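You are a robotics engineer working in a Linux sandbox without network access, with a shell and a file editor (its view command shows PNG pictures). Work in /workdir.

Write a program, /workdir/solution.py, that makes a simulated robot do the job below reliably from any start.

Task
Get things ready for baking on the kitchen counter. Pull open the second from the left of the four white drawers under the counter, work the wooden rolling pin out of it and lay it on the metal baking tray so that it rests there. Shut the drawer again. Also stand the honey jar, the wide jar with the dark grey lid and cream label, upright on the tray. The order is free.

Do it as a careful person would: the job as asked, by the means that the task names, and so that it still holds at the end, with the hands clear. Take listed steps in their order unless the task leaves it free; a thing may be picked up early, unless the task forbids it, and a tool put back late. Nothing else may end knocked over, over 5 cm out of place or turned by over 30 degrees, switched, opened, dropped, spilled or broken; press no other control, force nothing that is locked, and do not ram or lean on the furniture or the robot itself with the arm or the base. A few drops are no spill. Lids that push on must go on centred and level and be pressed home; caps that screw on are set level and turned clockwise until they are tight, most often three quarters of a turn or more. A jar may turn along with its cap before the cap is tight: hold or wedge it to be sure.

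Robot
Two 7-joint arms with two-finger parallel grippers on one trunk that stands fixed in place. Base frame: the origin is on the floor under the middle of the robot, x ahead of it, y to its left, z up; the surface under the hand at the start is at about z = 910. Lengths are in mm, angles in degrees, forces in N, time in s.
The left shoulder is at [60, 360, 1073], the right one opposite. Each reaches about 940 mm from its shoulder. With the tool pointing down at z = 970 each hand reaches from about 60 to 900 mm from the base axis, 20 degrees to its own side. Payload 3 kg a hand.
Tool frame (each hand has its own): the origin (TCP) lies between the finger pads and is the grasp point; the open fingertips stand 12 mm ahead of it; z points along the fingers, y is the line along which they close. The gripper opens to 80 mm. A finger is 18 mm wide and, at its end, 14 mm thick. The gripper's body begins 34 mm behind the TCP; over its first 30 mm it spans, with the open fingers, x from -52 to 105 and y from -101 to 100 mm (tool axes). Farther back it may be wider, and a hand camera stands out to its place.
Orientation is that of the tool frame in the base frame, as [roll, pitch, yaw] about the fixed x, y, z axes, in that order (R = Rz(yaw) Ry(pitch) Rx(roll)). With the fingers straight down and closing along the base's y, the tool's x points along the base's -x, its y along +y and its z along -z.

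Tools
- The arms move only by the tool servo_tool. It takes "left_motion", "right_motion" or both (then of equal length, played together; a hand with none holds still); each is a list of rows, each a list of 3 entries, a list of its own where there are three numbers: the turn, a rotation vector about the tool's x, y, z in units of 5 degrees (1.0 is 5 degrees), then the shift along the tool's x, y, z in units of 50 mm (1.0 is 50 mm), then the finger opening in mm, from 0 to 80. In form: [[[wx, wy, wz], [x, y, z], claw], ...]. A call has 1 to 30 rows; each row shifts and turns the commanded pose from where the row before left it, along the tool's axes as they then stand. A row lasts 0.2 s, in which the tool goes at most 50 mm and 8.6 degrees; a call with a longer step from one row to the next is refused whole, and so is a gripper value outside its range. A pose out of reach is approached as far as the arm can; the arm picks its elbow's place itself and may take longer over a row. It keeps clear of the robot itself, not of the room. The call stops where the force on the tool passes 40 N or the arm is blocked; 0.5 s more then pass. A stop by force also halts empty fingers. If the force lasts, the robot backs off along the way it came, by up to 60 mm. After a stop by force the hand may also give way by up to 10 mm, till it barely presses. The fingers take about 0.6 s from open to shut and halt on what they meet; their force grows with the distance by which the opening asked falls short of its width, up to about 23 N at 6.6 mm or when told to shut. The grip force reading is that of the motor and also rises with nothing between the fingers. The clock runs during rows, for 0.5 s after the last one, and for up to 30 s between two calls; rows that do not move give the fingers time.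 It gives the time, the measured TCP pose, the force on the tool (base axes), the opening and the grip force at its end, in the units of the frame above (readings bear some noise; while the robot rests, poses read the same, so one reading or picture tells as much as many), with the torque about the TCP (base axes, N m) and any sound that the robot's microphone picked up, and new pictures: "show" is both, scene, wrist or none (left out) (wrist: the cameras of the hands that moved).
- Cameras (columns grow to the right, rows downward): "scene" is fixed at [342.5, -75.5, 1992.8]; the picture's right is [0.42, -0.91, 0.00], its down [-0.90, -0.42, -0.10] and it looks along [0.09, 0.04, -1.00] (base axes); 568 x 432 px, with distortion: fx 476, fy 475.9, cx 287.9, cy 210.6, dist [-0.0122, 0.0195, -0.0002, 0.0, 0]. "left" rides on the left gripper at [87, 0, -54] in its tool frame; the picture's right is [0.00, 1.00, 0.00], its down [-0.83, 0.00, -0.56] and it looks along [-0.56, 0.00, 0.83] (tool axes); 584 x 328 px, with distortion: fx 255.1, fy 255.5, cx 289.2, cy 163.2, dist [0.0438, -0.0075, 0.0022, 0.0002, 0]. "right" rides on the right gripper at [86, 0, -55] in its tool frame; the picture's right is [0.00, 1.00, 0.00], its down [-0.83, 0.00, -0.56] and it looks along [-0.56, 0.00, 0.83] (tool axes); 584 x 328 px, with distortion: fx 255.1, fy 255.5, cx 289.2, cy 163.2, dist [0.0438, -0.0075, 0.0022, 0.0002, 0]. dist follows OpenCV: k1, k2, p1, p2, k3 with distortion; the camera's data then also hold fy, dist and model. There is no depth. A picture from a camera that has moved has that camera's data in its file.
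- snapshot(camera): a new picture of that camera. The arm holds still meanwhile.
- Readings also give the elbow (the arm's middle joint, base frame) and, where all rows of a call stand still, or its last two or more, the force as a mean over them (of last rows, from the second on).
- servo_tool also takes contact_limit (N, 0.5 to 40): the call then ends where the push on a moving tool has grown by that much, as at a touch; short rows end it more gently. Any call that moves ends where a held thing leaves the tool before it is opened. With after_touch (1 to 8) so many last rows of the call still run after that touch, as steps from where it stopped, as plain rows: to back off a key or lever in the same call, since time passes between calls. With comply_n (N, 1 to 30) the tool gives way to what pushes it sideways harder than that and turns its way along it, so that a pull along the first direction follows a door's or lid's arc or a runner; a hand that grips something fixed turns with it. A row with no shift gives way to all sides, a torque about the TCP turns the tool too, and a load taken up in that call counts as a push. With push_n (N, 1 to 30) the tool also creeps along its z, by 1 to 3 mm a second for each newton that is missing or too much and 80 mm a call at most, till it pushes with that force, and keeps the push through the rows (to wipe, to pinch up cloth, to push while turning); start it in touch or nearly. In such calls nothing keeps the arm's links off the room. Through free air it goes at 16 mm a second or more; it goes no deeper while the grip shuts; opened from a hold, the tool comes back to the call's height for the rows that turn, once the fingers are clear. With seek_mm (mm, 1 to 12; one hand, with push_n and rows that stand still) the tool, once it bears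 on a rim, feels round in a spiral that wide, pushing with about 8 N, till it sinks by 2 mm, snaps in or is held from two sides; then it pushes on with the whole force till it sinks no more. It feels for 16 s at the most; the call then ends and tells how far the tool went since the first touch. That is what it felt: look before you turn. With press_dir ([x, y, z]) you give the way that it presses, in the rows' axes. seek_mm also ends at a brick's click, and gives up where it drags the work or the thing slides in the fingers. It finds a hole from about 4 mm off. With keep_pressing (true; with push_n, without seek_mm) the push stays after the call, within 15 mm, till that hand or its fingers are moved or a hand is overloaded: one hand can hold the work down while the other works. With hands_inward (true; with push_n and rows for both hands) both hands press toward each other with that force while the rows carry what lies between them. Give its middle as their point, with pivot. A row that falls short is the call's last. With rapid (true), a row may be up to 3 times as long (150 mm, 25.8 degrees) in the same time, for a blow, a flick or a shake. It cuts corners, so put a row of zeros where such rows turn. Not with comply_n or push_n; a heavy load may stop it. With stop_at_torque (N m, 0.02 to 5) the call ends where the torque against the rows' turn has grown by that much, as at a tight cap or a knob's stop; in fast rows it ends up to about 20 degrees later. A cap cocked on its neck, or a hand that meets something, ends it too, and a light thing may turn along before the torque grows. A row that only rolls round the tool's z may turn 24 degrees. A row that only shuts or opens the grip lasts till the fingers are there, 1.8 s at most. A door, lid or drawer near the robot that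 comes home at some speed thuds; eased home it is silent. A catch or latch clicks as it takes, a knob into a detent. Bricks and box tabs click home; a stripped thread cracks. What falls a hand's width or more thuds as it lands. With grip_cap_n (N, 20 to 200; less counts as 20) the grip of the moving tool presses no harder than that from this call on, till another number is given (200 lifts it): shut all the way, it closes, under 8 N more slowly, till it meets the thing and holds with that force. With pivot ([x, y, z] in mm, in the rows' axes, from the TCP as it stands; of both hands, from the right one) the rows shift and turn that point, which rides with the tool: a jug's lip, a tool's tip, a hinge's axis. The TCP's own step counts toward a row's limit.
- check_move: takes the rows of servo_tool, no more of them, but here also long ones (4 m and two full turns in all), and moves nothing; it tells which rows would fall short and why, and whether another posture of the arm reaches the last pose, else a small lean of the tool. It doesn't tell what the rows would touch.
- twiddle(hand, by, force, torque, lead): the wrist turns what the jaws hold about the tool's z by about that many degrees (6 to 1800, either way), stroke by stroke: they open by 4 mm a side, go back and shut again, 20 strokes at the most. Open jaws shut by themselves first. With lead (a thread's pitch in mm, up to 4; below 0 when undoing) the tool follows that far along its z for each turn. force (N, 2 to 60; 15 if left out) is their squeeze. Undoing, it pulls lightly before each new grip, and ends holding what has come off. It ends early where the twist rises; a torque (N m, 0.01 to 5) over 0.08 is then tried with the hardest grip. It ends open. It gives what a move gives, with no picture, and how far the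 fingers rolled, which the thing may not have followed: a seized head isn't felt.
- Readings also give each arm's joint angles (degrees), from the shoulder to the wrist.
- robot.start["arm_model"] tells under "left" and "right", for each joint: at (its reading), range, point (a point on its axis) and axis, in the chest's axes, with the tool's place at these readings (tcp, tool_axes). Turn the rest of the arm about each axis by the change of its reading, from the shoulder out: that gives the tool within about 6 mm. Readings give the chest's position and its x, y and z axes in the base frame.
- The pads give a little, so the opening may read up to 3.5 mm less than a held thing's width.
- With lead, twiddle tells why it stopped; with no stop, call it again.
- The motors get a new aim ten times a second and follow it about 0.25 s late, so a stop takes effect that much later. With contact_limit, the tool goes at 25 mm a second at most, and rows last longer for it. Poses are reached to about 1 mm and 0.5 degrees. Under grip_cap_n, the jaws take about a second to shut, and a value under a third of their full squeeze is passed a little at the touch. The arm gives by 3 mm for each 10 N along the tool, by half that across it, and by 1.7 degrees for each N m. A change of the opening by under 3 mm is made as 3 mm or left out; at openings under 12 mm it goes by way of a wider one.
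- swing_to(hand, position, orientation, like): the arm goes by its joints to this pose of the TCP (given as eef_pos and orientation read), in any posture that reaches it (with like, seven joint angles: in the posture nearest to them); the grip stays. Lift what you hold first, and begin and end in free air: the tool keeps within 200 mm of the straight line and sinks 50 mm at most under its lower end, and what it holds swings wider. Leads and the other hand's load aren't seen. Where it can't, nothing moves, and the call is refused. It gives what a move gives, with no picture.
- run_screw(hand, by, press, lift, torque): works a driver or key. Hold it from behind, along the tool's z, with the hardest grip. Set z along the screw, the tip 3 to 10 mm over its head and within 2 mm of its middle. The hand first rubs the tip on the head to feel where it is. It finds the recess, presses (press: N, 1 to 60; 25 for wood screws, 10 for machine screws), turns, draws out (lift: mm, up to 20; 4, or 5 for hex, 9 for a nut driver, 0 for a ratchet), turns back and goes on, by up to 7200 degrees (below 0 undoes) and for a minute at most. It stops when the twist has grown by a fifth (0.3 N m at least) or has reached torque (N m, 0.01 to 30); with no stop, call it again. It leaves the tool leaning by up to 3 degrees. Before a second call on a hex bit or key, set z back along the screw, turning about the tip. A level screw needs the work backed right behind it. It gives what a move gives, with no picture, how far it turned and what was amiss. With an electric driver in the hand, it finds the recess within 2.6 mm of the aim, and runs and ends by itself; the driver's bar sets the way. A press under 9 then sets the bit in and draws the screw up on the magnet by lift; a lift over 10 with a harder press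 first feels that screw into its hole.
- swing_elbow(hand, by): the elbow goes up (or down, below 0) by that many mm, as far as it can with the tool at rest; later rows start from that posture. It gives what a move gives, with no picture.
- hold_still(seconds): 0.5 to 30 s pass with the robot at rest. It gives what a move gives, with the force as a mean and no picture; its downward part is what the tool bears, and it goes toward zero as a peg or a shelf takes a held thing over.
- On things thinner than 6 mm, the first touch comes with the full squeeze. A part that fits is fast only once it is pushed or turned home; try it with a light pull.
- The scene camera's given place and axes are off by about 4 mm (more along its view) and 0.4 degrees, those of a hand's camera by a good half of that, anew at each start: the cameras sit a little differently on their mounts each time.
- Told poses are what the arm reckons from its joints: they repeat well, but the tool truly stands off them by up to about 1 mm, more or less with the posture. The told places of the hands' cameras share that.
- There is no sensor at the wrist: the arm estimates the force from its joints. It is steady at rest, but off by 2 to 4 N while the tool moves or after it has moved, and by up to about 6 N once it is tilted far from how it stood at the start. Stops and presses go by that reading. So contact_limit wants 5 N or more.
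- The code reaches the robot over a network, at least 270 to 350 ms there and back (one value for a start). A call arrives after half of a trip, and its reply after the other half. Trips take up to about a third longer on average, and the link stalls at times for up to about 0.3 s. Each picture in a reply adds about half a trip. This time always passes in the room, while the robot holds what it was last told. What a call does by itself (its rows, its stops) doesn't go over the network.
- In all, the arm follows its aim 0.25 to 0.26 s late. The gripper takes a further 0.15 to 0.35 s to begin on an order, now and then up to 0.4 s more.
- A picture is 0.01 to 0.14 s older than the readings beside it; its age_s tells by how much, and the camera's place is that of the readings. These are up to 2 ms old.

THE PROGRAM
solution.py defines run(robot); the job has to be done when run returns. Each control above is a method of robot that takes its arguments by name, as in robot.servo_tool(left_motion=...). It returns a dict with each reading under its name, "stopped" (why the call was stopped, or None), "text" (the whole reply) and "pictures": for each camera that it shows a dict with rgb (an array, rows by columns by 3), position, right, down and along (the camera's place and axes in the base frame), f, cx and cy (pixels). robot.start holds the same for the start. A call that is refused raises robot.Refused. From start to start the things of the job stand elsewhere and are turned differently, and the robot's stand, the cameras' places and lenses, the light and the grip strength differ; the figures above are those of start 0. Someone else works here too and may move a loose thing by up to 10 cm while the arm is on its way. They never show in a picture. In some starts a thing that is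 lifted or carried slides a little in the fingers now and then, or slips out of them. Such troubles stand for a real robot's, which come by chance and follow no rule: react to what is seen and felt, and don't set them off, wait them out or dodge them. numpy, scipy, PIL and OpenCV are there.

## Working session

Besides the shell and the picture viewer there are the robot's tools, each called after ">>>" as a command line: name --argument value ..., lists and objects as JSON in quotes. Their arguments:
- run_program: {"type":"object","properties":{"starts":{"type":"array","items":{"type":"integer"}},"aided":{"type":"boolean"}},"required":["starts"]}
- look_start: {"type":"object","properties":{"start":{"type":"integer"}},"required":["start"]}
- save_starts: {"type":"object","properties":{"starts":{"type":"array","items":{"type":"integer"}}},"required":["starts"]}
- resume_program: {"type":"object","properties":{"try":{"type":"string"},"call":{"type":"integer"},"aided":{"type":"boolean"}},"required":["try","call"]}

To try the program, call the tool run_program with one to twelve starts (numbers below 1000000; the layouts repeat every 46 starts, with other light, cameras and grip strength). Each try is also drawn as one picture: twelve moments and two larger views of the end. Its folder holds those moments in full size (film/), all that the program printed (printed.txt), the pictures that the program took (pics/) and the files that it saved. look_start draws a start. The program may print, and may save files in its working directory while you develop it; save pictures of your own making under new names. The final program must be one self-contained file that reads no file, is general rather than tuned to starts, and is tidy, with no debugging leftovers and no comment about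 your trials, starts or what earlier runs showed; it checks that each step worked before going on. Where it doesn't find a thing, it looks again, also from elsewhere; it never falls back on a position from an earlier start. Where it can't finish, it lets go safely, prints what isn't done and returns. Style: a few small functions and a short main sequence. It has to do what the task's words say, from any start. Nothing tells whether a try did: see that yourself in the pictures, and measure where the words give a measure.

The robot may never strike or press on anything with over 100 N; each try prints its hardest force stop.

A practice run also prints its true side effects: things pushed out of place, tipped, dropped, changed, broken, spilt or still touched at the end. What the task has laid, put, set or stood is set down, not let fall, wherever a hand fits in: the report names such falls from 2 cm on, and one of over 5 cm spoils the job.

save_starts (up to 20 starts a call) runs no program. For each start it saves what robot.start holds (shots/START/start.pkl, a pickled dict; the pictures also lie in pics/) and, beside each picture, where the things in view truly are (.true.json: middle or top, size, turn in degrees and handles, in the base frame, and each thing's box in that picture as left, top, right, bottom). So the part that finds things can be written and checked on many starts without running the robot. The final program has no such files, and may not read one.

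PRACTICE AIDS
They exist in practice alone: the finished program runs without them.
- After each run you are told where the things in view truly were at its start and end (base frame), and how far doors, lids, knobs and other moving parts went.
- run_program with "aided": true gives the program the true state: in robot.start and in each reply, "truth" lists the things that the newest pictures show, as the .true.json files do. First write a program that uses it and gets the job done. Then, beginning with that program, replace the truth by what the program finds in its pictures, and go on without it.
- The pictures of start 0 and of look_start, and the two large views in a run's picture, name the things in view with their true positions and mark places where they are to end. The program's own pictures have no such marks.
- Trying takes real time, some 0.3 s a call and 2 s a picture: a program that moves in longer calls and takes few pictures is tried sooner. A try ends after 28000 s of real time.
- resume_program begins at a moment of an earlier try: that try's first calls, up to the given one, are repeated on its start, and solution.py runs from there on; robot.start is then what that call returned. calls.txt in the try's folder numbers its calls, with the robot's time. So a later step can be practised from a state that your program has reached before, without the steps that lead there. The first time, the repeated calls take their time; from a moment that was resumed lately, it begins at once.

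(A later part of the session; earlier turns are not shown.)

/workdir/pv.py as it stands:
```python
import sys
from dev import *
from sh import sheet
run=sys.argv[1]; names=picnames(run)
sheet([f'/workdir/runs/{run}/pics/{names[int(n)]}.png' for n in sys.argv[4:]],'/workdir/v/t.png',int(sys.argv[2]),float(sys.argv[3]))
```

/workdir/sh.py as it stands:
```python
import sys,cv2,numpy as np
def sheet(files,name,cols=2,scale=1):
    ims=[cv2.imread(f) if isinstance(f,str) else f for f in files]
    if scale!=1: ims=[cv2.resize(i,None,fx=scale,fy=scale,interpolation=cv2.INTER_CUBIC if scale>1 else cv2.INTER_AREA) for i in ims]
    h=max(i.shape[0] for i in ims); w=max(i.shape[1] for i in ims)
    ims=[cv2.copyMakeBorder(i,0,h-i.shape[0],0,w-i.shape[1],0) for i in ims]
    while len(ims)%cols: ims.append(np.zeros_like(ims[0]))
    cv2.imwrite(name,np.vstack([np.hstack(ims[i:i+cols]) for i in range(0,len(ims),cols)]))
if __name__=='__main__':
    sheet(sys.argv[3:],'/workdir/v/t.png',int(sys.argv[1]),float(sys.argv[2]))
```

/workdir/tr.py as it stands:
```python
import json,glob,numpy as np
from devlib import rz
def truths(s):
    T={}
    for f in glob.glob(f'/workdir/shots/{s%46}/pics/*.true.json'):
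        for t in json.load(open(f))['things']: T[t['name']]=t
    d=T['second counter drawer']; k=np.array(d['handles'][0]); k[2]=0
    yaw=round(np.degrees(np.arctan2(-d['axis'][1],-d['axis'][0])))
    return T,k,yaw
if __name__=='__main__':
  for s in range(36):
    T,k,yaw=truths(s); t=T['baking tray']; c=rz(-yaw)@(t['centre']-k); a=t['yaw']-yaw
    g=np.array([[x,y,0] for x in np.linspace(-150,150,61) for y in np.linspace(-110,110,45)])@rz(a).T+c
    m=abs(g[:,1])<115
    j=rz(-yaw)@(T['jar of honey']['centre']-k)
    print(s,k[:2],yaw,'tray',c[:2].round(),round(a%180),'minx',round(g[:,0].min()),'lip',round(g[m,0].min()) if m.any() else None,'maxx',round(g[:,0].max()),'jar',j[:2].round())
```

```bash
cd /workdir; cat p3.py
```

```text
# ---------------------------------------------------------------- the kitchen

class Kitchen:
    """The arms, and what is known of where things are."""

    def __init__(self, robot):
        self.robot, self.arms = robot, [Arm(robot, 'right'), Arm(robot, 'left')]
        self.cabinet = self.tray = self.jar = self.pin = self.cooker = None
        self.opening = 0.

    @property
    def drawer(self):
        return self.cabinet.shifted(-self.opening, 0)

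    def by_distance(self, place):
        return sorted(self.arms, key=lambda arm: arm.distance(place))

    def other(self, arm):
        return self.arms[1 - self.arms.index(arm)]

    def overhang(self, half_width=125, middle=0):
        """How far the tray, or the pin on it, juts out over that stretch of the drawer."""
        points = self.tray.spread(lattice(np.linspace(-150, 150, 31), np.linspace(-110, 110, 23), [0]))
        if self.pin:
            points = np.r_[points, self.pin.spread(lattice(np.linspace(-PIN_HALF, PIN_HALF, 37), [-20, 20], [0]))]
        x, y, _ = self.cabinet.local(points).T
        return -x[abs(y - middle) < half_width].min(initial=0)

    def jar_is_on_tray(self):
        return self.jar is not None and (abs(self.tray.local([*self.jar, 0])[:2]) < TRAY_HALF - JAR_RADIUS).all()


def withdraw(kitchen, arm):
    """Bring the hand up into free air: in front of the counter if it is below its top, else back along the fingers."""
    (position, axes), cabinet = arm.pose, kitchen.cabinet
    if position[2] < COUNTER_TOP:
        x, y, z = cabinet.local(position)
        x = min(x, -75 - .7 * kitchen.overhang())
        arm.move((position + 45 * UP if axes[2, 2] < -.85 else cabinet(x, y, z + 45), axes), step=12)
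        arm.move((cabinet(x, y, 850), axes), (cabinet(x, y, 1140), tool(cabinet.yaw)), step=30)
    elif position[2] < 1120:
        position = position - 90 * axes[:, 2]
        arm.move((position, axes), step=20)
        arm.move((arm.within_reach(np.r_[position[:2], 1200], 700), axes))


def clear_hands(kitchen):
    """Set down whatever a hand still holds, and park both hands."""
    for arm in kitchen.arms:
        if arm.claw == 0 and arm.gap > 36:
            position, axes = arm.pose
            arm.move((position - 150 * UP, axes), step=4, contact_limit=6)
        if arm.claw == 0 and arm.gap > 5:
            arm.grip(min(80, arm.gap + 18))
        withdraw(kitchen, arm)
    for arm in kitchen.arms:
        arm.park()


def locate_cabinet(kitchen):
    """Look at the drawer fronts with both hands; in doubt, face the counter squarely and look again."""
    for arm in kitchen.arms:
        place = np.array([290., 300. * arm.side, 1130.])
        arm.move((place + [60, 0, 90], tool(0)), (place, tool(0, 8)))
    for spread in (250, 100, 400, None):
        cabinet, sure = find_cabinet([arm.look() for arm in kitchen.arms])
        if sure:
            kitchen.cabinet = cabinet
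            return
        if spread is None:
            raise Trouble('the drawers were not found')
        for arm in kitchen.arms:
            x, y, _ = cabinet.local([330., 330. * arm.side, 0])
            x = np.clip(x - 60, -380, -230)
            y = max(y * arm.side, spread - 100) * arm.side
            arm.aim(cabinet(x, y, 1190), cabinet(0, y, COUNTER_UNDERSIDE + 40))


def survey(kitchen):
    """Find the tray, the jar and the cooker from above, with the second hand too if the first misses one."""
    cabinet, views = kitchen.cabinet, []
    for arm in kitchen.by_distance(cabinet(300, -150)):
        kitchen.other(arm).park()
        for x, y, ahead in ((-50, -150, 260), (20, -200, 400), (20, -430, 400)):
            arm.aim(cabinet(x, y, 1310), cabinet(x + ahead, y, COUNTER_TOP), 720)
            views.append(arm.look())
        (kitchen.tray, fit), kitchen.jar = find_tray(views[::3], cabinet), find_jar(views, cabinet)
        note('tray', fit)
        kitchen.cooker = find_cooker(views[-2:], cabinet)
        if fit > .5 and kitchen.jar is not None:
            return
    if fit < .4:
        raise Trouble('the tray was not found')


def watch_tray(kitchen, helper):
    """Post the free hand where it sees the tray past the working arm."""
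    helper.park()
    middle = kitchen.cabinet.local(kitchen.tray.origin)
    helper.aim(kitchen.cabinet(40, middle[1] + 480 * helper.side, 1350), kitchen.tray(0, 0, COUNTER_TOP), 580)


def tray_has_moved(kitchen, arm, load):
    """Look at the tray with the free hand, and note its new place if it is no longer where it was."""
    hand, held = lattice([-55, 110], [-105, 105], [-30, -260]), lattice([-load, load], [-28, 28], [-45, 45])
    views = [kitchen.other(arm).look(arm.boxes(hand, held))]
    (tray, fit), (_, former_fit) = find_tray(views, kitchen.cabinet, kitchen.tray.origin), refine_tray(views, kitchen.tray, 5)
    note('tray', fit, former_fit)
    if fit > former_fit + .1:
        kitchen.tray = tray
    return kitchen.tray is tray


def check_grip(arm, width, name):
    if abs(arm.gap - width) > 8:
        raise Trouble(f'the {name} is not in the hand')


def set_down(arm, pose, highest):
    """Lower what the hand holds toward the pose till it touches, which must be under the given height."""
    arm.move(pose, step=2, contact_limit=6)
    if arm.pose[0][2] > highest:
        raise Trouble('something is in the way on the tray')


# ---------------------------------------------------------------- the jar

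JAR_GRIP_Z, JAR_LIFT = COUNTER_TOP + JAR_HEIGHT - 11, 42


def at_jar(spot, heading, tilt, lift=0., back=0.):
    """The pose that holds the jar by its lid over the spot, or that stands back from there along the fingers."""
    axes = tool(heading, tilt, 180)
    return Frame(*spot, heading)(-3, 0, JAR_GRIP_Z + lift) - back * axes[:, 2], axes


def cooker_clearance(kitchen, spot, heading, tilt):
    if kitchen.cooker is None:
        return np.inf
    position, axes = at_jar(spot, heading, tilt)
    hand = position + lattice([-25, 25], [-101, 101], [-34, -65, -100]) @ axes.T
    return np.linalg.norm(hand[:, :2] - kitchen.cooker, axis=1).min() - COOKER_RADIUS


def jar_heading(kitchen, arm, spot, tilt):
    """A heading within reach from which the hand gets to the spot clear of the cooker; None if there is none."""
    straight = bearing(spot - arm.shoulder[:2])

    def cost(heading):
        return abs(heading - straight) - 9 * min(cooker_clearance(kitchen, spot, heading, tilt), 5)
    for heading in sorted(straight + np.arange(-60, 61, 4), key=cost):
        if arm.reaches(*[at_jar(spot, heading, tilt + more, lift, back) for more, lift, back in ((0, 5, 75), (5, 0, 0), (0, 0, 0), (0, JAR_LIFT, 0))]):
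            note('heading', straight, heading, tilt, cooker_clearance(kitchen, spot, heading, tilt))
            return heading
    return None


def follow_jar(kitchen, arm):
    """Look at the jar from the hand that comes for it; tell how far it is from where it was thought to be."""
    spot = find_jar([arm.look()], kitchen.cabinet, kitchen.jar)
    if spot is None:
        raise Trouble('the jar is not where it was')
    shift, kitchen.jar = np.linalg.norm(spot - kitchen.jar), spot
    return shift


def pick_jar(kitchen, arm, tilt):
    arm.claw = 80
    arm.swing(*at_jar(kitchen.jar, bearing(kitchen.jar - arm.shoulder[:2]), tilt, 110, 200), arm.REACHING_POSTURE)
    follow_jar(kitchen, arm)
    heading = jar_heading(kitchen, arm, kitchen.jar, tilt)
    if heading is None:
        raise Trouble('the jar is out of reach')
    arm.go(at_jar(kitchen.jar, heading, tilt, 50, 140), at_jar(kitchen.jar, heading, tilt, 5, 75), step=30)
    if follow_jar(kitchen, arm) > 25:
        raise Trouble('the jar was moved')
    arm.go(at_jar(kitchen.jar, heading, tilt, 0, 55), at_jar(kitchen.jar, heading, tilt), step=5, contact_limit=7)
    arm.grip(0)
    check_grip(arm, 2 * JAR_RADIUS, 'jar')
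    retreat = Frame(*kitchen.jar, heading)(-70, 0)[:2]
    arm.go(*[at_jar(spot, heading, tilt, JAR_LIFT) for spot in (kitchen.jar, retreat)], step=12)


def jar_corner(kitchen, arm, tilt):
    """The tray's corner for the jar, on the side away from the drawer to leave the pin's way free, and the heading there."""
    tray, cabinet = kitchen.tray, kitchen.cabinet
    away = -np.sign(tray.local(cabinet(*PIN_TURNING_PLACE))[1])
    inward = np.sign(tray.axes[:, 0] @ cabinet(1, -.2) - tray.axes[:, 0] @ cabinet.origin)
    for side, end in itertools.product((away, -away), (inward, -inward)):
        corner = tray(92 * end, 54 * side)[:2]
        heading = jar_heading(kitchen, arm, corner, tilt)
        if heading is not None and cooker_clearance(kitchen, corner, heading, tilt) > 0:
            return corner, heading
    raise Trouble('the tray is out of reach')


def put_jar(kitchen, arm, tilt):
    for _ in range(3):
        corner, heading = jar_corner(kitchen, arm, tilt)
        arm.go(at_jar(corner, heading, tilt, JAR_LIFT), step=18)
        if not tray_has_moved(kitchen, arm, JAR_RADIUS):
            break
    set_down(arm, at_jar(corner, heading, tilt, -2), JAR_GRIP_Z + 22)
    check_grip(arm, 2 * JAR_RADIUS, 'jar')
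    arm.grip(80)
    arm.go(at_jar(corner, heading, tilt, 10, 70), step=12)
    kitchen.jar = corner
    follow_jar(kitchen, arm)


def stand_jar(kitchen):
    survey(kitchen)
    if kitchen.jar is None:
        raise Trouble('the jar was not found')
    if not kitchen.jar_is_on_tray():
        arm, helper = kitchen.by_distance(kitchen.jar)
        tilt = np.interp(arm.distance(kitchen.jar), (650, 900), (38, 58))
        watch_tray(kitchen, helper)
        pick_jar(kitchen, arm, tilt)
        put_jar(kitchen, arm, tilt)
    if not kitchen.jar_is_on_tray():
        raise Trouble('the jar is not on the tray')


# ---------------------------------------------------------------- the drawer

KNOB_WIDTH, HOOK_Z, FINGER_HALF = 27, 814, 9


def knob_way(kitchen, opening, lean):
    """The way from above the counter's edge down to the knob; under the edge the hand has to lie flatter."""
    cabinet, tilt = kitchen.cabinet, np.interp(opening, (0, 60), (58, 42))
    x = min(-opening - 5, -80 - .7 * kitchen.overhang())
    places = (x, 0, 1140), (x, 0, 970), [x, 0, KNOB_Z] + 45 * turn('x', -lean) @ UP, (-opening, 0, KNOB_Z)
    return [(cabinet(*place), cabinet.axes @ turn('x', -lean * part) @ tool(0, tilt * part)) for place, part in zip(places, (0, .3, .85, 1))]


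def slide_by_knob(kitchen, target):
    """Take the knob, slide the drawer to the target opening, and let go."""
    def at_knob(opening):
        return knob_way(kitchen, opening, lean)[-1]
    clear_hands(kitchen)
    for arm, lean in [(arm, -size * arm.side) for size in (15, 30, 0) for arm in kitchen.by_distance(kitchen.cabinet.origin)]:
        if arm.reaches(*knob_way(kitchen, kitchen.opening, lean), at_knob(60), *knob_way(kitchen, target, lean)[::-1]):
            break
    else:
        raise Trouble('the knob is out of reach')
    note('knob', arm.name, lean)
    arm.claw = 56
    arm.go(*knob_way(kitchen, kitchen.opening, lean)[:3])
    if kitchen.opening == 0:
        kitchen.cabinet = refine_cabinet(arm.look(), kitchen.cabinet) or kitchen.cabinet
    arm.move(at_knob(kitchen.opening), step=5, contact_limit=8)
    arm.grip(0)
    check_grip(arm, KNOB_WIDTH, 'knob')
    if target > 0:
        arm.move(at_knob(max(60, kitchen.opening)), at_knob(target), step=10)
    else:
        arm.move(at_knob(min(60, kitchen.opening)), at_knob(min(20, kitchen.opening)), step=10)
        arm.move(at_knob(-9), step=3, contact_limit=25)
    check_grip(arm, KNOB_WIDTH, 'knob')
    kitchen.opening = max(-kitchen.cabinet.local(arm.pose[0])[0], 0)
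    arm.grip(56)
    way = knob_way(kitchen, kitchen.opening, lean)[2::-1]
    arm.move(way[0], step=15)
    arm.move(*way[1:])


def slide_by_edge(kitchen, target):
    """Slide the open drawer on by the top edge of its front, with the shut fingers behind it or before it."""
    cabinet, outward = kitchen.cabinet, target > kitchen.opening
    touch, clear = (DRAWER_PANEL_X + FINGER_HALF, 18) if outward else (FRONT_X - FINGER_HALF, -18)
    start, end = touch - kitchen.opening + clear, touch - target
    way = [(cabinet(x, 0, z), tool(cabinet.yaw)) for x, z in
           ((start, 1100), (start, 850), (start, HOOK_Z), (end, HOOK_Z), (end + clear, HOOK_Z), (end + clear, 930))]
    clear_hands(kitchen)
    arm = next((arm for arm in kitchen.by_distance(cabinet.origin)[::-1] if arm.reaches(*way)), None)
    if arm is None:
        raise Trouble("the drawer's edge is out of reach")
    arm.claw = 0
    arm.go(*way[:2], step=40)
    arm.go(way[2], step=5, contact_limit=8)
    arm.move(way[3], step=12)
    arm.go(*way[4:], step=25)
    kitchen.opening = find_opening(arm.look(), cabinet) or 0.
    if abs(kitchen.opening - target) > 12:
        raise Trouble('the drawer did not follow the hand')
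    kitchen.opening = target


def open_drawer(kitchen):
    """Pull the drawer part way by its knob, then as far as it goes without meeting the robot's table."""
    cabinet = kitchen.cabinet
    corners_x = min(cabinet(FRONT_X, side * FRONT_WIDTH / 2)[0] for side in (-1, 1))
    widest = min(DRAWER_TRAVEL, (corners_x - ROBOT_TABLE_X - 12) / cabinet.axes[0, 0])
    part = max(140, 125 + kitchen.overhang())
    if kitchen.opening < part - 8:
        slide_by_knob(kitchen, part)
    if kitchen.opening < part - 8:
        raise Trouble('the drawer did not open')
    if kitchen.opening < widest - 12:
        slide_by_edge(kitchen, widest)


def shut_drawer(kitchen):
    part = max(120, 85 + kitchen.overhang())
    if kitchen.opening > part + 30:
        slide_by_edge(kitchen, part)
    if kitchen.opening > 0:
        slide_by_knob(kitchen, 0)
    if kitchen.opening > 5:
        raise Trouble('the drawer did not shut')


# ---------------------------------------------------------------- the pin

PIN_Z, PIN_FRONTMOST, HAND_FRONTMOST, HAND_TILT = DRAWER_FLOOR + BARREL_RADIUS, 236, 175, 8
PIN_CARRY_Z, PIN_TURNING_PLACE = 990, (-80, 0)


def at_pin(frame, middle, yaw=0., pitch=0., roll=0., along=0., rise=2.):
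    """The pose astride the pin's barrel, `along` it from its middle and `rise` back from its axis."""
    axes = frame.axes @ turn('z', yaw) @ turn('y', pitch) @ turn('x', roll)
    return frame(*middle) + axes @ [along, 0, rise], axes @ tool(0, HAND_TILT)


def see_pin_in_drawer(kitchen, arm):
    drawer, views = kitchen.drawer, []
    for z, tilt in ((1000, -10), (890, 0)):
        arm.go((drawer(170, 0, z), tool(drawer.yaw, tilt)))
        views.append(arm.look())
    pin, value = find_pin(views, drawer, (205, 335, 10), (-102, 102, 6), (-36, 36, 3), (PIN_Z, PIN_Z, 1))
    note('pin', *pin, value)
    if value < .55:
        raise Trouble('the pin was not found in the drawer')
    return pin[:3], pin[3]


def rake_pin(kitchen, arm, middle, yaw, along):
    """Bring a pin that lies too near a wall for the hand toward the drawer's middle, between half-open fingers."""
    drawer, spot = kitchen.drawer, middle + along * pin_axis(yaw)
    roll = np.clip(.4 * spot[1], -30, 30)
    arm.claw = np.clip(2 * ((DRAWER_HALF_WIDTH - abs(spot[1]) - 4) / np.cos(np.radians(roll)) - 14), 26, 54)
    arm.go(at_pin(drawer, spot + 100 * UP, yaw, roll=roll, rise=45), at_pin(drawer, spot, yaw, roll=roll, rise=45), step=25)
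    if arm.move(at_pin(drawer, spot, yaw, roll=roll, rise=13), step=3, contact_limit=6):
        arm.move(at_pin(drawer, spot * [1, 0, 1], yaw, rise=10), step=4, contact_limit=20)
    else:
        position, axes = arm.pose
        arm.move((position - drawer.axes[:, 1] * 40 * np.sign(spot[1]), axes), step=3, contact_limit=20)
    position, axes = arm.pose
    arm.go((position - 40 * axes[:, 2], axes), step=10)


def take_pin(kitchen, arm):
    """Work the pin straight, to the front and the middle of the drawer, till it can be held where it balances."""
    drawer = kitchen.drawer
    for _ in range(10):
        arm.claw = 66
        middle, yaw = see_pin_in_drawer(kitchen, arm)
        sin, cos = abs(np.sin(np.radians(yaw))), np.cos(np.radians(yaw))
        under_edge = kitchen.opening - max(kitchen.overhang(60) + 30, 50 + 70 * sin)
        past_tray = kitchen.opening - kitchen.overhang() - 52 - 70 * sin
        along, entry = [(np.clip(middle[0], HAND_FRONTMOST, x) - middle[0]) / cos for x in (under_edge, min(under_edge, past_tray))]
        side = (middle + along * pin_axis(yaw))[1]
        if abs(side) > 26:
            rake_pin(kitchen, arm, middle, yaw, entry)
            continue
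        arm.go(at_pin(drawer, middle + 70 * UP, yaw, roll=.4 * side, along=entry, rise=35),
               at_pin(drawer, middle, yaw, roll=.4 * side, along=along, rise=35), step=25)
        arm.go(at_pin(drawer, middle, yaw, roll=.4 * side, along=along), step=4, contact_limit=8)
        arm.grip(0)
        check_grip(arm, 2 * BARREL_RADIUS, 'pin')
        x = max(PIN_FRONTMOST, HAND_FRONTMOST - along)
        arm.go(at_pin(drawer, [x, 0, PIN_Z + 2], along=along), step=8)
        if along > -6 or (middle[0] - x < 5 and along > -16):
            return along
        arm.grip(60)
        arm.go(at_pin(drawer, [x, 0, PIN_Z], along=along, rise=40), step=10)
    raise Trouble('the pin could not be worked into reach')


def way_out(kitchen, along):
    """Lift the pin, tip its front up and draw it out between the drawer's front and the counter's edge."""
    drawer, under_edge = kitchen.drawer, COUNTER_UNDERSIDE - BARREL_RADIUS - 7
    y = min((0, 65, -65), key=lambda y: max(kitchen.overhang(110, y), kitchen.opening - PIN_FRONTMOST - 58))
    slope = (DRAWER_PANEL_TOP + BARREL_RADIUS + 11 - under_edge) / (kitchen.opening - DRAWER_PANEL_X)
    pitch, clear = np.degrees(np.arctan(slope)), kitchen.opening - PIN_HALF - kitchen.overhang(30, y) - 16
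    lifted = [at_pin(drawer, [PIN_FRONTMOST, side, 798], pitch=3, along=along) for side in (0, y)]
    slanted = [at_pin(drawer, [x, y, under_edge + slope * (kitchen.opening - x)], pitch=pitch, along=along) for x in (PIN_FRONTMOST, clear)]
    return [*lifted, *slanted, at_pin(drawer, [clear, y, PIN_CARRY_Z], along=along)]


def way_to_tray(kitchen, arm, along, roll):
    """From over the drawer to the tray's long side across from the jar, ending with the handles on the rim."""
    tray, cabinet = kitchen.tray, kitchen.cabinet
    start = tray.local(cabinet(*PIN_TURNING_PLACE))
    jar = tray.local([*kitchen.jar, 0]) if kitchen.jar_is_on_tray() else -start
    x, y, _ = cabinet.local(tray(-8 * np.sign(jar[0]), -44 * np.sign(jar[1])))
    yaw = (tray.yaw - cabinet.yaw + 90 + 15 * arm.side) % 180 - 90 - 15 * arm.side
    height = PIN_CARRY_Z if start[1] * np.sign(jar[1]) < 10 else COUNTER_TOP + JAR_HEIGHT + 50
    roll *= -np.sign(cabinet.shifted(x, y, yaw).local(arm.shoulder)[1])
    places = (*PIN_TURNING_PLACE, height), (x, y, height), (x, y, TRAY_RIM + HANDLE_RADIUS - 12)
    return [at_pin(cabinet, place, yaw, roll=roll, along=along) for place in places]


def pin_plan(kitchen):
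    """The arm that can take the pin all the way while the other watches, and how far its hand has to lean at the tray."""
    for roll, arm in itertools.product((0, 12), kitchen.by_distance(kitchen.cabinet(-300, 0))[::-1]):
        down = [at_pin(kitchen.drawer, [PIN_FRONTMOST, 0, z]) for z in (1000, PIN_Z)]
        way = *down, *way_out(kitchen, 0), *way_to_tray(kitchen, arm, 0, roll)
        if arm.reaches(*way):
            watch_tray(kitchen, kitchen.other(arm))
            if arm.reaches(*way):
                note('pin plan', arm.name, roll)
                return arm, roll
            kitchen.other(arm).park()
    raise Trouble('the tray is out of reach with the pin')


def pin_on_tray(kitchen, views):
    """The pin's frame if the views show it lying on the tray, else None."""
    pin, value = find_pin(views, kitchen.tray, (-50, 50, 10), (-84, 84, 6), (-30, 30, 3), (942, 942, 1))
    note('pin on tray', *pin, value)
    return kitchen.tray.shifted(*pin[[0, 1, 3]]) if value > .6 else None


def lay_pin(kitchen):
    arm, roll = pin_plan(kitchen)
    along = take_pin(kitchen, arm)
    out = way_out(kitchen, along)
    arm.go(*out[:-1], step=5, contact_limit=12)
    arm.go(out[-1], step=20)
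    for _ in range(3):
        turned, over, down = way_to_tray(kitchen, arm, along, roll)
        arm.go(turned, over, step=20)
        if not tray_has_moved(kitchen, arm, PIN_HALF + 20):
            break
    set_down(arm, down, TRAY_RIM + 30)
    check_grip(arm, 2 * BARREL_RADIUS, 'pin')
    arm.grip(58)
    position, axes = arm.pose
    arm.go((position + 40 * UP, axes), step=8)
    withdraw(kitchen, arm)
    kitchen.pin = pin_on_tray(kitchen, [kitchen.other(arm).look(), arm.look()])
    if not kitchen.pin:
        raise Trouble('the pin is not on the tray')


# ---------------------------------------------------------------- the sequence

def attempt(kitchen, step, tries):
    """Try a step till it works, and tell whether it did; the hands end clear."""
    for _ in range(tries):
        try:
            step(kitchen)
            return True
        except (Trouble, kitchen.robot.Refused) as trouble:
            print(f'{step.__name__}: {trouble}')
        finally:
            clear_hands(kitchen)
    return False


def run(robot):
    kitchen = Kitchen(robot)
    if attempt(kitchen, locate_cabinet, 2):
        attempt(kitchen, stand_jar, 6)
        if attempt(kitchen, open_drawer, 3):
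            attempt(kitchen, lay_pin, 2)
        attempt(kitchen, shut_drawer, 2)
```

```bash
cd /workdir; ls runs | tail -15; python lg.py 017_start8 | tail -90
```

```text
014_start33
015_start6
016_start6
017_start0
017_start1
017_start10
017_start11
017_start12
017_start13
017_start2
017_start3
017_start33
017_start5
017_start8
017_start9
17 R pick_jar 34 [792 -198 1055] [180 -51 13] F [0 0 -1] gap 80
18 snap R follow_jar
  # jar 0.97
19 R pick_jar 39 [850 -186 1004] [-180 -51 12] F [1 0 -2] gap 80
20 R [g pick_jar] 41 [851 -186 1005] [-180 -51 12] F [2 -2 -2] gap 67
21 R pick_jar 44 [782 -200 1046] [180 -51 13] F [-1 0 -6] gap 67
  # heading 17.72 17.72 50.88 87.76
23 R put_jar 46 [696 -157 1046] [180 -51 18] F [1 -1 -6] gap 67
24 snap L tray_has_moved (jar [699 -156 1004] 83 0)
  # tray 0.66 0.66
25 R set_down 52 [697 -156 1010] [180 -51 18] F [0 0 -5] gap 67 stopped in row 22 (R hand): touch
26 R [g put_jar] 54 [697 -156 1010] [180 -51 18] F [0 1 -2] gap 80
27 R put_jar 56 [643 -174 1058] [180 -51 18] F [1 0 -3] gap 80
28 snap R follow_jar (jar [701 -155 966] 81 0)
  # jar 0.87
29 R withdraw 58 [577 -195 1114] [180 -51 18] F [1 0 -3] gap 80
30 R withdraw 59 [577 -196 1201] [180 -51 18] F [1 -1 -3] gap 80
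31 swing R [park] 64 [330 -520 1250] [-180 0 160] F [-1 0 1] gap 80
32 swing L [park] 67 [330 520 1250] [180 0 -160] F [2 0 0] gap 80
  # knob L -15.0
34 L slide_by_knob 72 [388 102 803] [161 48 166] F [1 -1 3] gap 56
35 snap L slide_by_knob
  # front -3.0 -2.24 0.0 2.57
36 L slide_by_knob 77 [464 110 759] [153 55 158] F [1 -2 4] gap 56
37 L [g slide_by_knob] 79 [465 112 760] [153 55 158] F [0 2 3] gap 26
38 L slide_by_knob 83 [326 112 762] [160 40 167] F [3 3 10] gap 26
39 L [g slide_by_knob] 85 [326 112 762] [160 40 167] F [0 -1 3] gap 56
40 L slide_by_knob 86 [321 96 802] [164 34 171] F [0 0 0] gap 56
41 L slide_by_knob 88 [321 110 1140] [180 0 -180] F [-1 1 0] gap 56
42 swing L [park] 91 [330 520 1249] [-180 0 -160] F [0 1 1] gap 56
44 R slide_by_edge 97 [395 111 850] [180 0 -180] F [0 0 1] gap 0
45 R slide_by_edge 99 [395 111 815] [180 0 -180] F [-2 0 0] gap 0
46 R slide_by_edge 103 [216 109 813] [-180 0 -180] F [2 0 -1] gap 0
47 R slide_by_edge 105 [235 110 930] [-180 0 -180] F [0 0 -1] gap 0
48 snap R slide_by_edge (drawer [370 112 731] 301) (pin [400 181 724] 91 [694 754])
  # opening 295.75 0.95
49 R withdraw 107 [235 111 1020] [-180 0 -180] F [-2 0 -1] gap 0
50 R withdraw 109 [234 110 1200] [-180 0 -180] F [0 0 -1] gap 0
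51 swing R [park] 113 [330 -520 1250] [-180 0 160] F [1 -1 1] gap 0
53 L aim 117 [527 302 1319] [180 14 104] F [-1 1 0] gap 56
  # pin plan R 0.0
55 R see_pin_in_drawer 122 [338 110 1000] [-180 -10 -180] F [-1 1 -1] gap 66
56 snap R see_pin_in_drawer
57 R see_pin_in_drawer 123 [336 111 891] [180 0 -180] F [1 1 0] gap 66
58 snap R see_pin_in_drawer
  # pin 231.3 71.28 724.0 1.11 0.0 0.86
59 R rake_pin 127 [399 160 763] [151 7 178] F [1 0 0] gap 54
60 R rake_pin 130 [398 175 735] [151 7 177] F [0 1 0] gap 54
61 R rake_pin 135 [398 110 734] [180 8 -179] F [-1 1 0] gap 54
62 R rake_pin 136 [392 111 774] [180 8 -179] F [0 1 -2] gap 54
63 R see_pin_in_drawer 138 [335 110 999] [-180 -10 -180] F [1 0 -1] gap 66
64 snap R see_pin_in_drawer (pin [403 116 724] -87 [693 755])
65 R see_pin_in_drawer 140 [336 111 890] [180 0 -180] F [-1 -1 0] gap 66
66 snap R see_pin_in_drawer
  # pin 235.0 6.78 724.0 3.0 0.0 0.8
67 R take_pin 143 [403 115 759] [178 8 -177] F [0 -1 0] gap 66
68 R take_pin 146 [401 118 727] [177 8 -177] F [0 0 -1] gap 66
69 R [g take_pin] 148 [402 118 727] [177 8 -177] F [0 0 -1] gap 46
70 R take_pin 150 [403 111 727] [-180 8 -180] F [0 1 -4] gap 46
71 R lay_pin 156 [369 110 825] [180 -5 -180] F [-1 -1 -4] gap 45
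72 R lay_pin 159 [319 111 837] [180 -4 180] F [-1 0 0] gap 32 stopped in row 11 (R hand): the held thing L the tool
lay_pin: the R arm was stopped short
73 R [g clear_hands] 161 [319 111 837] [180 -4 180] F [-1 0 1] gap 50
74 R withdraw 162 [318 111 882] [180 -4 180] F [0 0 0] gap 50
75 R withdraw 166 [319 110 1140] [180 0 -180] F [1 0 0] gap 50
76 swing R [park] 168 [329 -520 1250] [-180 0 160] F [0 1 0] gap 50
77 swing L [park] 171 [330 520 1250] [-180 0 -160] F [-1 0 -1] gap 56
79 L aim 174 [526 302 1319] [-180 14 104] F [0 0 0] gap 56
  # pin plan R 0.0
81 R see_pin_in_drawer 179 [335 110 1001] [180 -10 -180] F [0 -2 0] gap 66
82 snap R see_pin_in_drawer (drawer [368 112 731] 303) (pin [326 104 783] -96 [684 881])
83 R see_pin_in_drawer 181 [337 111 891] [180 0 -180] F [2 1 -1] gap 66
84 snap R see_pin_in_drawer
  # pin 211.3 -80.22 724.0 -2.64 0.0 0.23
lay_pin: the pin was not found in the drawer
85 R withdraw 184 [337 111 935] [180 0 -180] F [0 1 -1] gap 66
86 R withdraw 187 [336 111 1140] [180 0 180] F [1 0 0] gap 66
87 swing R [park] 190 [329 -520 1250] [-180 0 160] F [-1 1 0] gap 66
88 swing L [park] 193 [330 520 1249] [180 0 -160] F [-1 0 0] gap 56
90 R slide_by_edge 198 [163 112 860] [180 0 -180] F [-2 3 24] gap 0
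shut_drawer: the R arm was stopped short
91 R withdraw 200 [162 110 896] [180 0 -180] F [0 0 0] gap 0
92 R withdraw 204 [163 111 1140] [-180 0 -180] F [-2 1 -1] gap 0
93 swing R [park] 206 [330 -520 1250] [180 0 160] F [0 1 0] gap 0
95 R slide_by_edge 213 [164 108 848] [-180 0 -180] F [-1 1 0] gap 0
96 R slide_by_edge 214 [164 109 836] [-180 0 -180] F [0 0 1] gap 0 stopped in row 5 (R hand): touch
shut_drawer: the R arm was stopped short
97 R withdraw 216 [164 109 881] [-180 0 -180] F [-1 -2 -2] gap 0
98 R withdraw 219 [163 109 1141] [-180 0 -180] F [1 0 1] gap 0
99 swing R [park] 222 [329 -520 1250] [180 0 160] F [-1 1 1] gap 0
```

```bash
cd /workdir; ls runs/017_start8 runs/017_start8/film; cat dev.py
```

```text
runs/017_start8:
calls.txt
film
film.png
joints.txt
log.txt
pics
printed.txt
solution.py

runs/017_start8/film:
00_0s.png
01_18s.png
02_31s.png
03_52s.png
04_72s.png
05_85s.png
06_103s.png
07_117s.png
08_138s.png
09_166s.png
10_187s.png
11_222s.png
import pickle, glob, numpy as np, cv2
from tr import truths
NOTES=[]
def note(*a): NOTES.append(tuple(round(float(x),2) if not isinstance(x,str) else x for x in a))
exec(open('/workdir/p1.py').read())
def fingers(cam,gap):
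    # tool pose from camera
    Rt=np.array([[0,1,0],[-.83,0,-.56],[-.56,0,.83]]); Rc=np.array([cam['right'],cam['down'],cam['along']])
    R=Rc.T@Rt; p=np.array(cam['position'])-R@[87,0,-54]
    return [p+(np.r_[lattice([-13,13],[gap/2-2,gap/2+17],[15,-8]),lattice([-14,14],[gap/2,gap/2+28],[-34])]*[1,s,1])@R.T for s in (-1,1)]
def load(f,gap=80):
    r=pickle.load(open(f,'rb')); n,c=list(r['pictures'].items())[0]
    v=View(c,fingers(c,gap) if n!='scene' else ()); v.truth={t['name']:t for t in r.get('truth',[])}; return v
def snaps(run,*ids,gap=80): return [load(glob.glob(f'{run}/snap{i:02d}*')[0],gap) for i in ids]
RUNS=sorted(glob.glob('/workdir/runs/008_start*'),key=lambda r:int(r.split('start')[1]))
def sid(run): return int(run.split('start')[1])
def truecab(run):
    T,k,yaw=truths(sid(run)); return Frame(k[0],k[1],yaw),T
def draw(v,pts,col=(0,255,0),im=None):
    if im is None:
        im=cv2.resize(v.camera['rgb'][...,::-1],None,fx=2,fy=2); im[np.isnan(v.layers[...,0])]//=2
    for a,b in zip(*v.pixels(np.asarray(pts,float).reshape(-1,3))): cv2.circle(im,(int(a),int(b)),2,col,-1)
    return im
np.set_printoptions(precision=1,suppress=True,linewidth=160)
import json, re, os
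def pic(run, name, gap=80):
    f=f'/workdir/runs/{run}/pics/{name}'
    c=json.load(open(f+'.json')); c['rgb']=cv2.imread(f+'.png')[...,::-1].copy()
    return View(c, fingers(c,gap) if 'scene' not in name else ())
def picnames(run):
    """my call number -> framework picture name"""
    names=sorted(os.path.basename(f)[:-4] for f in glob.glob(f'/workdir/runs/{run}/pics/*.png') if not os.path.basename(f).startswith('000'))
    calls=[int(l.split()[0]) for l in open(f'/workdir/runs/{run}/log.txt') if re.match(r'\d+ snap',l)]
    return dict(zip(calls,names))
def call(run,n,gap=80): return pic(run,picnames(run)[n],gap)
```

```bash
cd /workdir; python pv.py 017_start8 2 1.2 64 66 82 84; python lg.py 017_start33 | head -120
```

```text
1 R locate_cabinet 3 [290 -300 1130] [-180 8 -180] F [0 1 1] gap 80
2 L locate_cabinet 6 [291 300 1129] [180 8 180] F [0 2 2] gap 80
3 snap R locate_cabinet (drawer [660 -359 731] 0) (tray [521 -380 922] 140 0) (jar [567 -686 962] 147 0)
4 snap L locate_cabinet
  # cabinet 0.49 1.31
5 R aim 11 [269 -268 1139] [180 2 134] F [-1 0 0] gap 80
6 L aim 13 [500 158 1163] [-180 16 135] F [-1 1 -1] gap 80
7 snap R locate_cabinet
8 snap L locate_cabinet
  # cabinet 0.78 1.35
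9 swing R [park] 17 [330 -520 1250] [-180 0 160] F [-2 2 0] gap 80
10 swing L [park] 20 [329 520 1250] [-180 0 -160] F [1 0 -1] gap 80
11 R aim 22 [437 -352 1255] [180 -1 135] F [-2 0 -1] gap 80
12 snap R survey
13 R aim 24 [458 -445 1273] [180 11 135] F [-2 0 -1] gap 80
14 snap R survey
15 R aim 26 [296 -606 1275] [-180 11 135] F [0 0 0] gap 80
16 snap R survey
  # jar 0.88
  # tray 0.83
  # cooker 0.56
17 L aim 31 [557 61 1322] [-180 16 85] F [-2 2 0] gap 80
18 swing R [pick_jar] 36 [461 -619 1272] [-180 -38 -33] F [-4 -1 0] gap 80
19 snap R follow_jar
  # jar 0.99
  # heading -32.77 -32.77 38.0 28.12
21 R pick_jar 40 [521 -657 1069] [180 -38 -33] F [-3 1 1] gap 80
22 snap R follow_jar
  # jar 0.99
23 R pick_jar 44 [556 -682 1011] [180 -38 -32] F [-3 -1 0] gap 80 stopped in row 17 (R hand): touch
stand_jar: the R arm was stopped short
24 R withdraw 46 [509 -651 1080] [180 -38 -32] F [-1 0 0] gap 80
25 R withdraw 48 [509 -653 1201] [180 -38 -32] F [-2 1 0] gap 80
26 swing R [park] 52 [330 -520 1250] [-180 0 160] F [-2 -1 -2] gap 80
27 swing L [park] 55 [330 520 1250] [180 0 -160] F [2 0 0] gap 80
28 R aim 57 [437 -351 1255] [180 -1 135] F [-3 0 0] gap 80
29 snap R survey (jar [509 -626 962] 148 0)
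30 R aim 59 [459 -444 1273] [180 11 135] F [-2 2 0] gap 80
31 snap R survey
32 R aim 61 [294 -606 1274] [-180 11 135] F [-1 2 -1] gap 80
33 snap R survey
  # jar 0.91
  # tray 0.83
  # cooker 0.56
34 L aim 67 [556 63 1325] [180 17 85] F [0 2 0] gap 80
35 swing R [pick_jar] 72 [401 -563 1272] [-180 -38 -31] F [-4 -1 -1] gap 80
36 snap R follow_jar
  # jar 0.99
  # heading -30.79 -30.79 38.0 46.23
38 R pick_jar 76 [462 -599 1068] [180 -38 -30] F [-2 2 1] gap 80
39 snap R follow_jar
  # jar 0.99
40 R pick_jar 80 [502 -624 1004] [-180 -38 -31] F [-2 2 1] gap 80
41 R [g pick_jar] 82 [502 -624 1004] [-180 -38 -31] F [-3 2 1] gap 68
42 R pick_jar 85 [441 -588 1045] [-180 -38 -31] F [-1 0 -2] gap 68
  # heading -13.95 -13.95 38.0 186.23
44 R put_jar 88 [554 -483 1047] [-180 -38 -14] F [-2 2 -2] gap 68
45 snap L tray_has_moved (jar [562 -484 1005] 165 0)
  # tray 0.53 0.54
46 R set_down 94 [554 -483 1008] [180 -38 -14] F [-3 0 -2] gap 68 stopped in row 23 (R hand): touch
47 R [g put_jar] 96 [554 -483 1008] [180 -38 -14] F [-3 0 0] gap 80
48 R put_jar 98 [512 -473 1069] [-180 -38 -14] F [-2 0 -2] gap 80
49 snap R follow_jar (jar [561 -483 966] 165 0)
  # jar 0.87
50 R withdraw 100 [458 -459 1139] [-180 -38 -14] F [-1 1 0] gap 80
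51 R withdraw 101 [459 -460 1201] [-180 -38 -14] F [-2 1 -1] gap 80
52 swing R [park] 106 [330 -520 1250] [180 0 160] F [-1 0 -2] gap 80
53 swing L [park] 109 [329 521 1251] [-180 0 -160] F [1 0 0] gap 80
  # knob R 15.0
55 R slide_by_knob 114 [450 -138 802] [-160 48 149] F [0 1 1] gap 56
56 snap R slide_by_knob
  # front -4.76 2.74 0.0 2.71
57 R slide_by_knob 119 [517 -214 760] [-154 55 158] F [-2 0 0] gap 56
58 R [g slide_by_knob] 121 [516 -215 760] [-153 55 157] F [-4 -2 0] gap 26
59 R slide_by_knob 126 [401 -99 762] [-160 40 148] F [0 -1 8] gap 26
60 R [g slide_by_knob] 127 [401 -99 762] [-160 40 148] F [0 0 1] gap 57
61 R slide_by_knob 129 [405 -88 802] [-164 35 145] F [-1 1 -1] gap 57
62 R slide_by_knob 131 [397 -96 1140] [-180 0 135] F [-1 2 -1] gap 57
63 swing R [park] 134 [330 -520 1250] [180 0 160] F [-1 1 -1] gap 57
65 L slide_by_edge 141 [452 -147 847] [180 0 135] F [1 0 1] gap 0
66 L slide_by_edge 143 [448 -148 814] [180 0 135] F [1 -1 2] gap 0
67 L slide_by_edge 147 [322 -19 814] [180 0 135] F [2 -2 0] gap 0
68 L slide_by_edge 149 [333 -33 930] [180 0 135] F [1 0 -1] gap 0
69 snap L slide_by_edge (drawer [429 -128 731] 327) (pin [473 -174 724] -116 [694 754])
  # opening 325.0 0.98
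70 L withdraw 152 [334 -32 1019] [180 0 135] F [2 0 0] gap 0
71 L withdraw 154 [334 -33 1200] [180 0 135] F [0 1 -1] gap 0
72 swing L [park] 157 [330 519 1250] [-180 0 -160] F [0 -1 0] gap 0
73 check L pin_plan mm and 0°; no clear posture reaches the last pose from here; it does with the tool turned by [-20 -23 0]° about the base axes)
75 L aim 161 [560 64 1324] [-180 17 85] F [0 2 1] gap 0
  # pin plan R 0.0
77 R see_pin_in_drawer 165 [404 -105 999] [-180 -10 135] F [-2 1 -1] gap 67
78 snap R see_pin_in_drawer
79 R see_pin_in_drawer 166 [407 -105 890] [180 0 135] F [-1 -1 -1] gap 67
80 snap R see_pin_in_drawer
  # pin 271.2 -0.78 724.0 19.14 0.0 0.84
81 R take_pin 170 [462 -164 761] [-177 8 155] F [-1 1 1] gap 67
82 R take_pin 171 [466 -165 766] [-178 9 155] F [1 -1 2] gap 67 stopped in row 2 (R hand): the arm was blocked (hand on something outside)
lay_pin: the R arm was stopped short
83 R withdraw 172 [466 -166 766] [-178 9 155] F [-3 1 1] gap 67 stopped in row 1 (R hand): the arm was blocked
84 R withdraw 175 [445 -144 1141] [-180 0 135] F [-1 1 -2] gap 67
85 swing R [park] 178 [330 -520 1250] [-180 0 160] F [-1 1 -2] gap 67
86 swing L [park] 180 [330 520 1250] [-180 0 -160] F [2 -1 0] gap 0
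87 check L pin_plan mm and 0°; no clear posture reaches the last pose from here; it does with the tool turned by [-20 -23 0]° about the base axes)
89 L aim 186 [557 63 1323] [-180 17 85] F [-1 0 0] gap 0
  # pin plan R 0.0
91 R see_pin_in_drawer 190 [407 -105 1002] [-180 -10 135] F [-2 2 -1] gap 67
92 snap R see_pin_in_drawer (tray [524 -384 922] 138 0) (jar [527 -453 966] 163 0)
93 R see_pin_in_drawer 191 [406 -104 890] [180 0 135] F [-1 1 0] gap 67
94 snap R see_pin_in_drawer
  # pin 271.2 -0.78 724.0 19.14 0.0 0.83
95 R take_pin 196 [462 -164 775] [-177 9 155] F [0 0 0] gap 67 stopped in row 8 (R hand): the arm was blocked (hand on something outside)
lay_pin: the R arm was stopped short
96 R withdraw 198 [461 -163 820] [-177 9 155] F [-2 0 0] gap 67
97 R withdraw 201 [445 -146 1141] [-180 0 135] F [0 2 0] gap 67
98 swing R [park] 204 [330 -520 1250] [-180 0 160] F [-1 0 -1] gap 67
99 swing L [park] 207 [331 520 1250] [180 0 -160] F [1 -1 1] gap 0
101 L slide_by_edge 212 [283 17 851] [180 0 135] F [1 0 0] gap 0
102 L slide_by_edge 215 [284 18 815] [-180 0 135] F [2 0 1] gap 0
103 L slide_by_edge 219 [441 -139 813] [-180 0 135] F [0 0 2] gap 0
```

View /workdir/v/t.png

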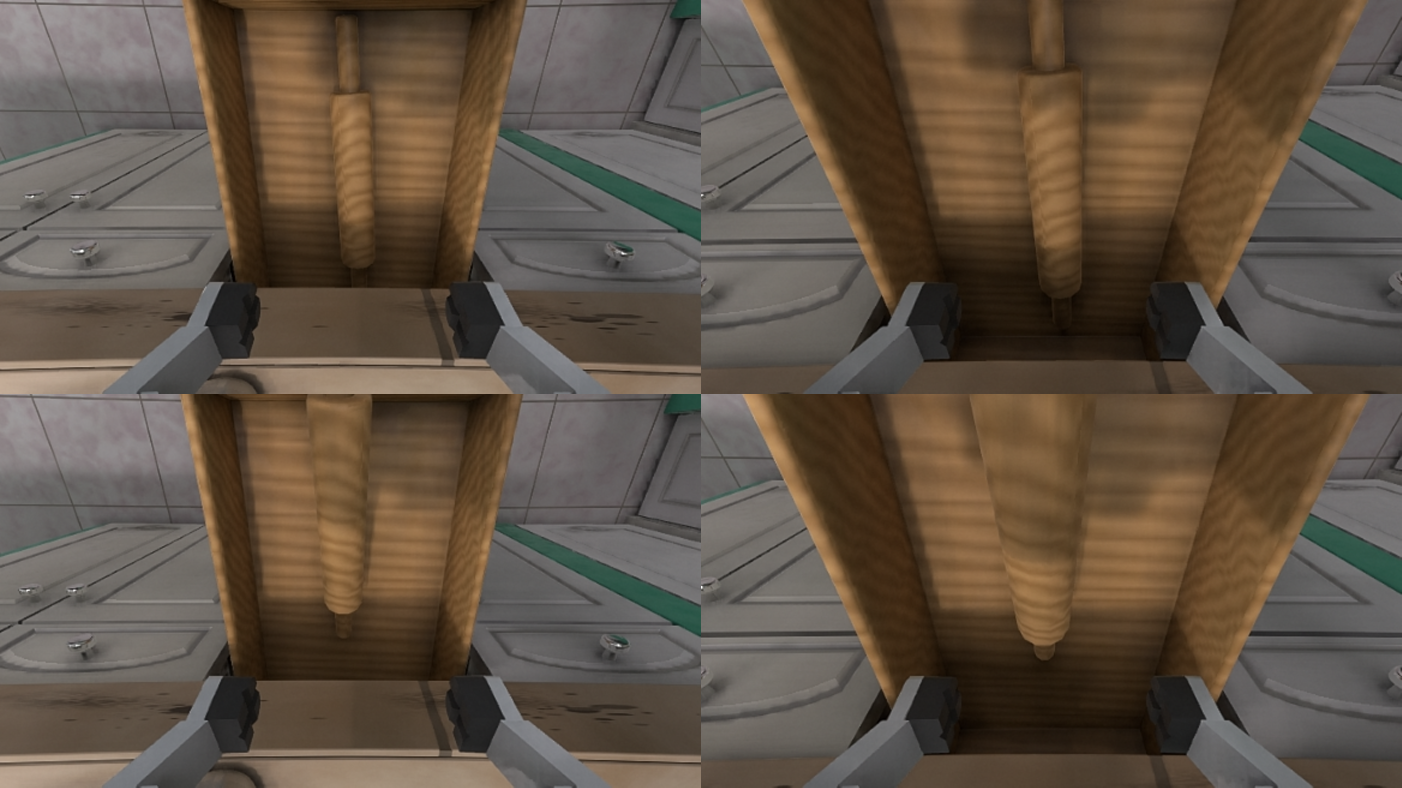

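View /workdir/runs/017_start8/film.png

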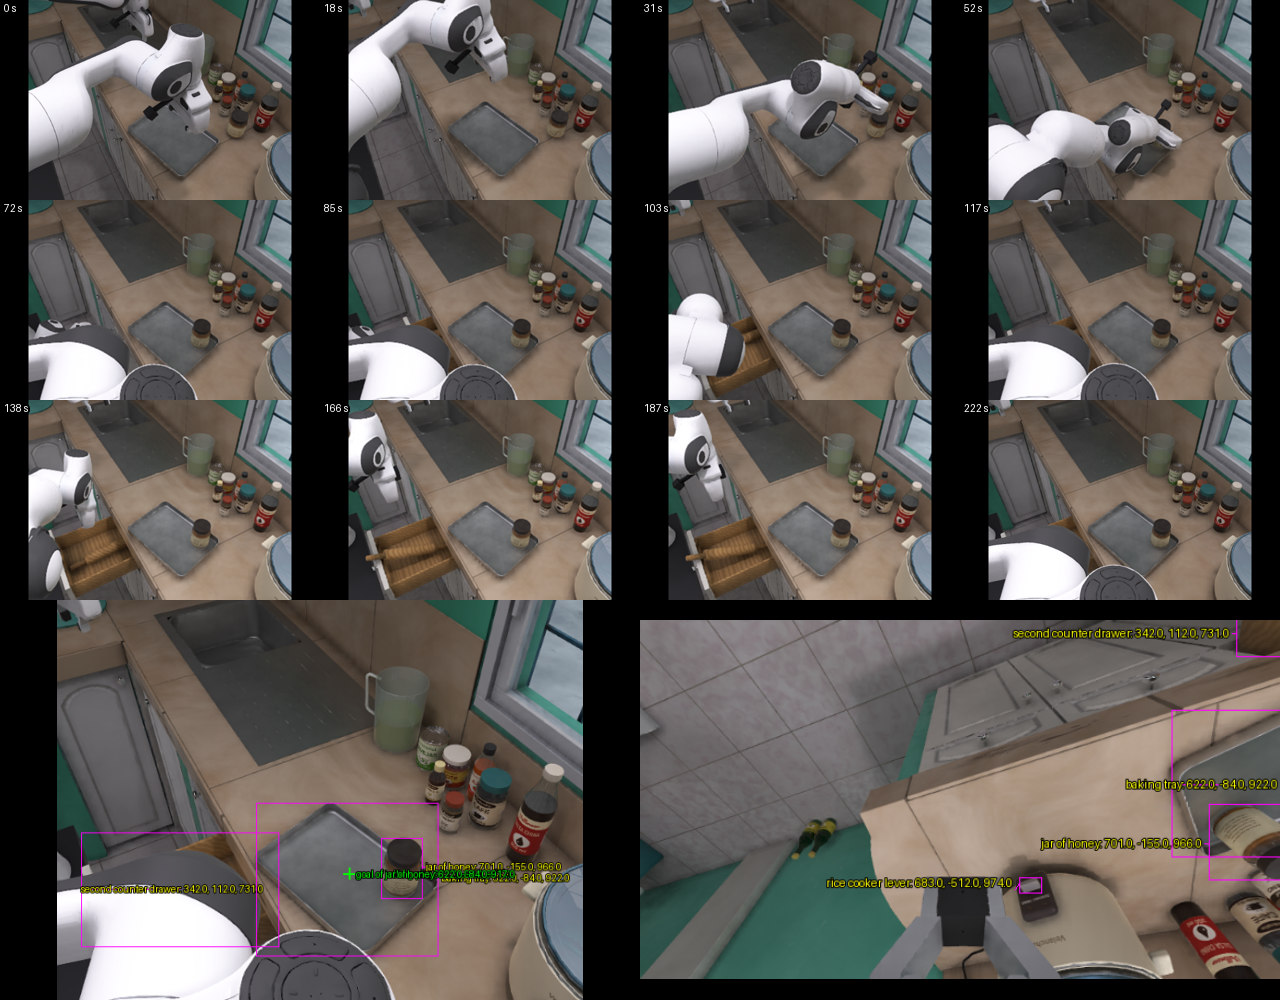

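```bash
cd /workdir; python pv.py 017_start33 2 1.2 69 78 80 94; cat runs/017_start33/printed.txt; sed -n 78,98p runs/017_start33/calls.txt | cut -c1-330; grep -E '^\((8[0-3]|9[3-6]),' runs/017_start33/joints.txt
```

```text
stand_jar: the right arm was stopped short
lay_pin: the right arm was stopped short
lay_pin: the right arm was stopped short
78 164.8 s snapshot
79 166.5 s servo_tool
80 166.8 s snapshot
81 169.7 s servo_tool
82 171.2 s servo_tool
83 172.0 s servo_tool
84 175.4 s servo_tool
85 178.0 s swing_to
86 180.5 s swing_to
87 180.8 s check_move
88 181.1 s check_move
89 185.6 s servo_tool
90 185.9 s check_move
91 189.6 s servo_tool
92 189.9 s snapshot
93 191.4 s servo_tool
94 191.7 s snapshot
95 195.8 s servo_tool
96 198.2 s servo_tool
97 201.3 s servo_tool
98 203.8 s swing_to
(81, 'right', [-12.0, 29.5, 31.1, 139.9, -68.1, 23.9, 105.9])
(82, 'right', [-12.0, 28.6, 31.1, 140.1, -68.0, 23.7, 105.9])
(83, 'right', [-12.2, 28.6, 31.2, 140.1, -67.4, 23.7, 105.1])
(93, 'right', [-26.4, -0.8, 63.1, 150.7, 1.7, 29.5, 80.3])
(95, 'right', [-12.9, 26.9, 32.7, 141.2, -65.6, 24.3, 104.3])
(96, 'right', [-18.3, 18.6, 40.1, 144.9, -52.6, 25.4, 94.2])
```

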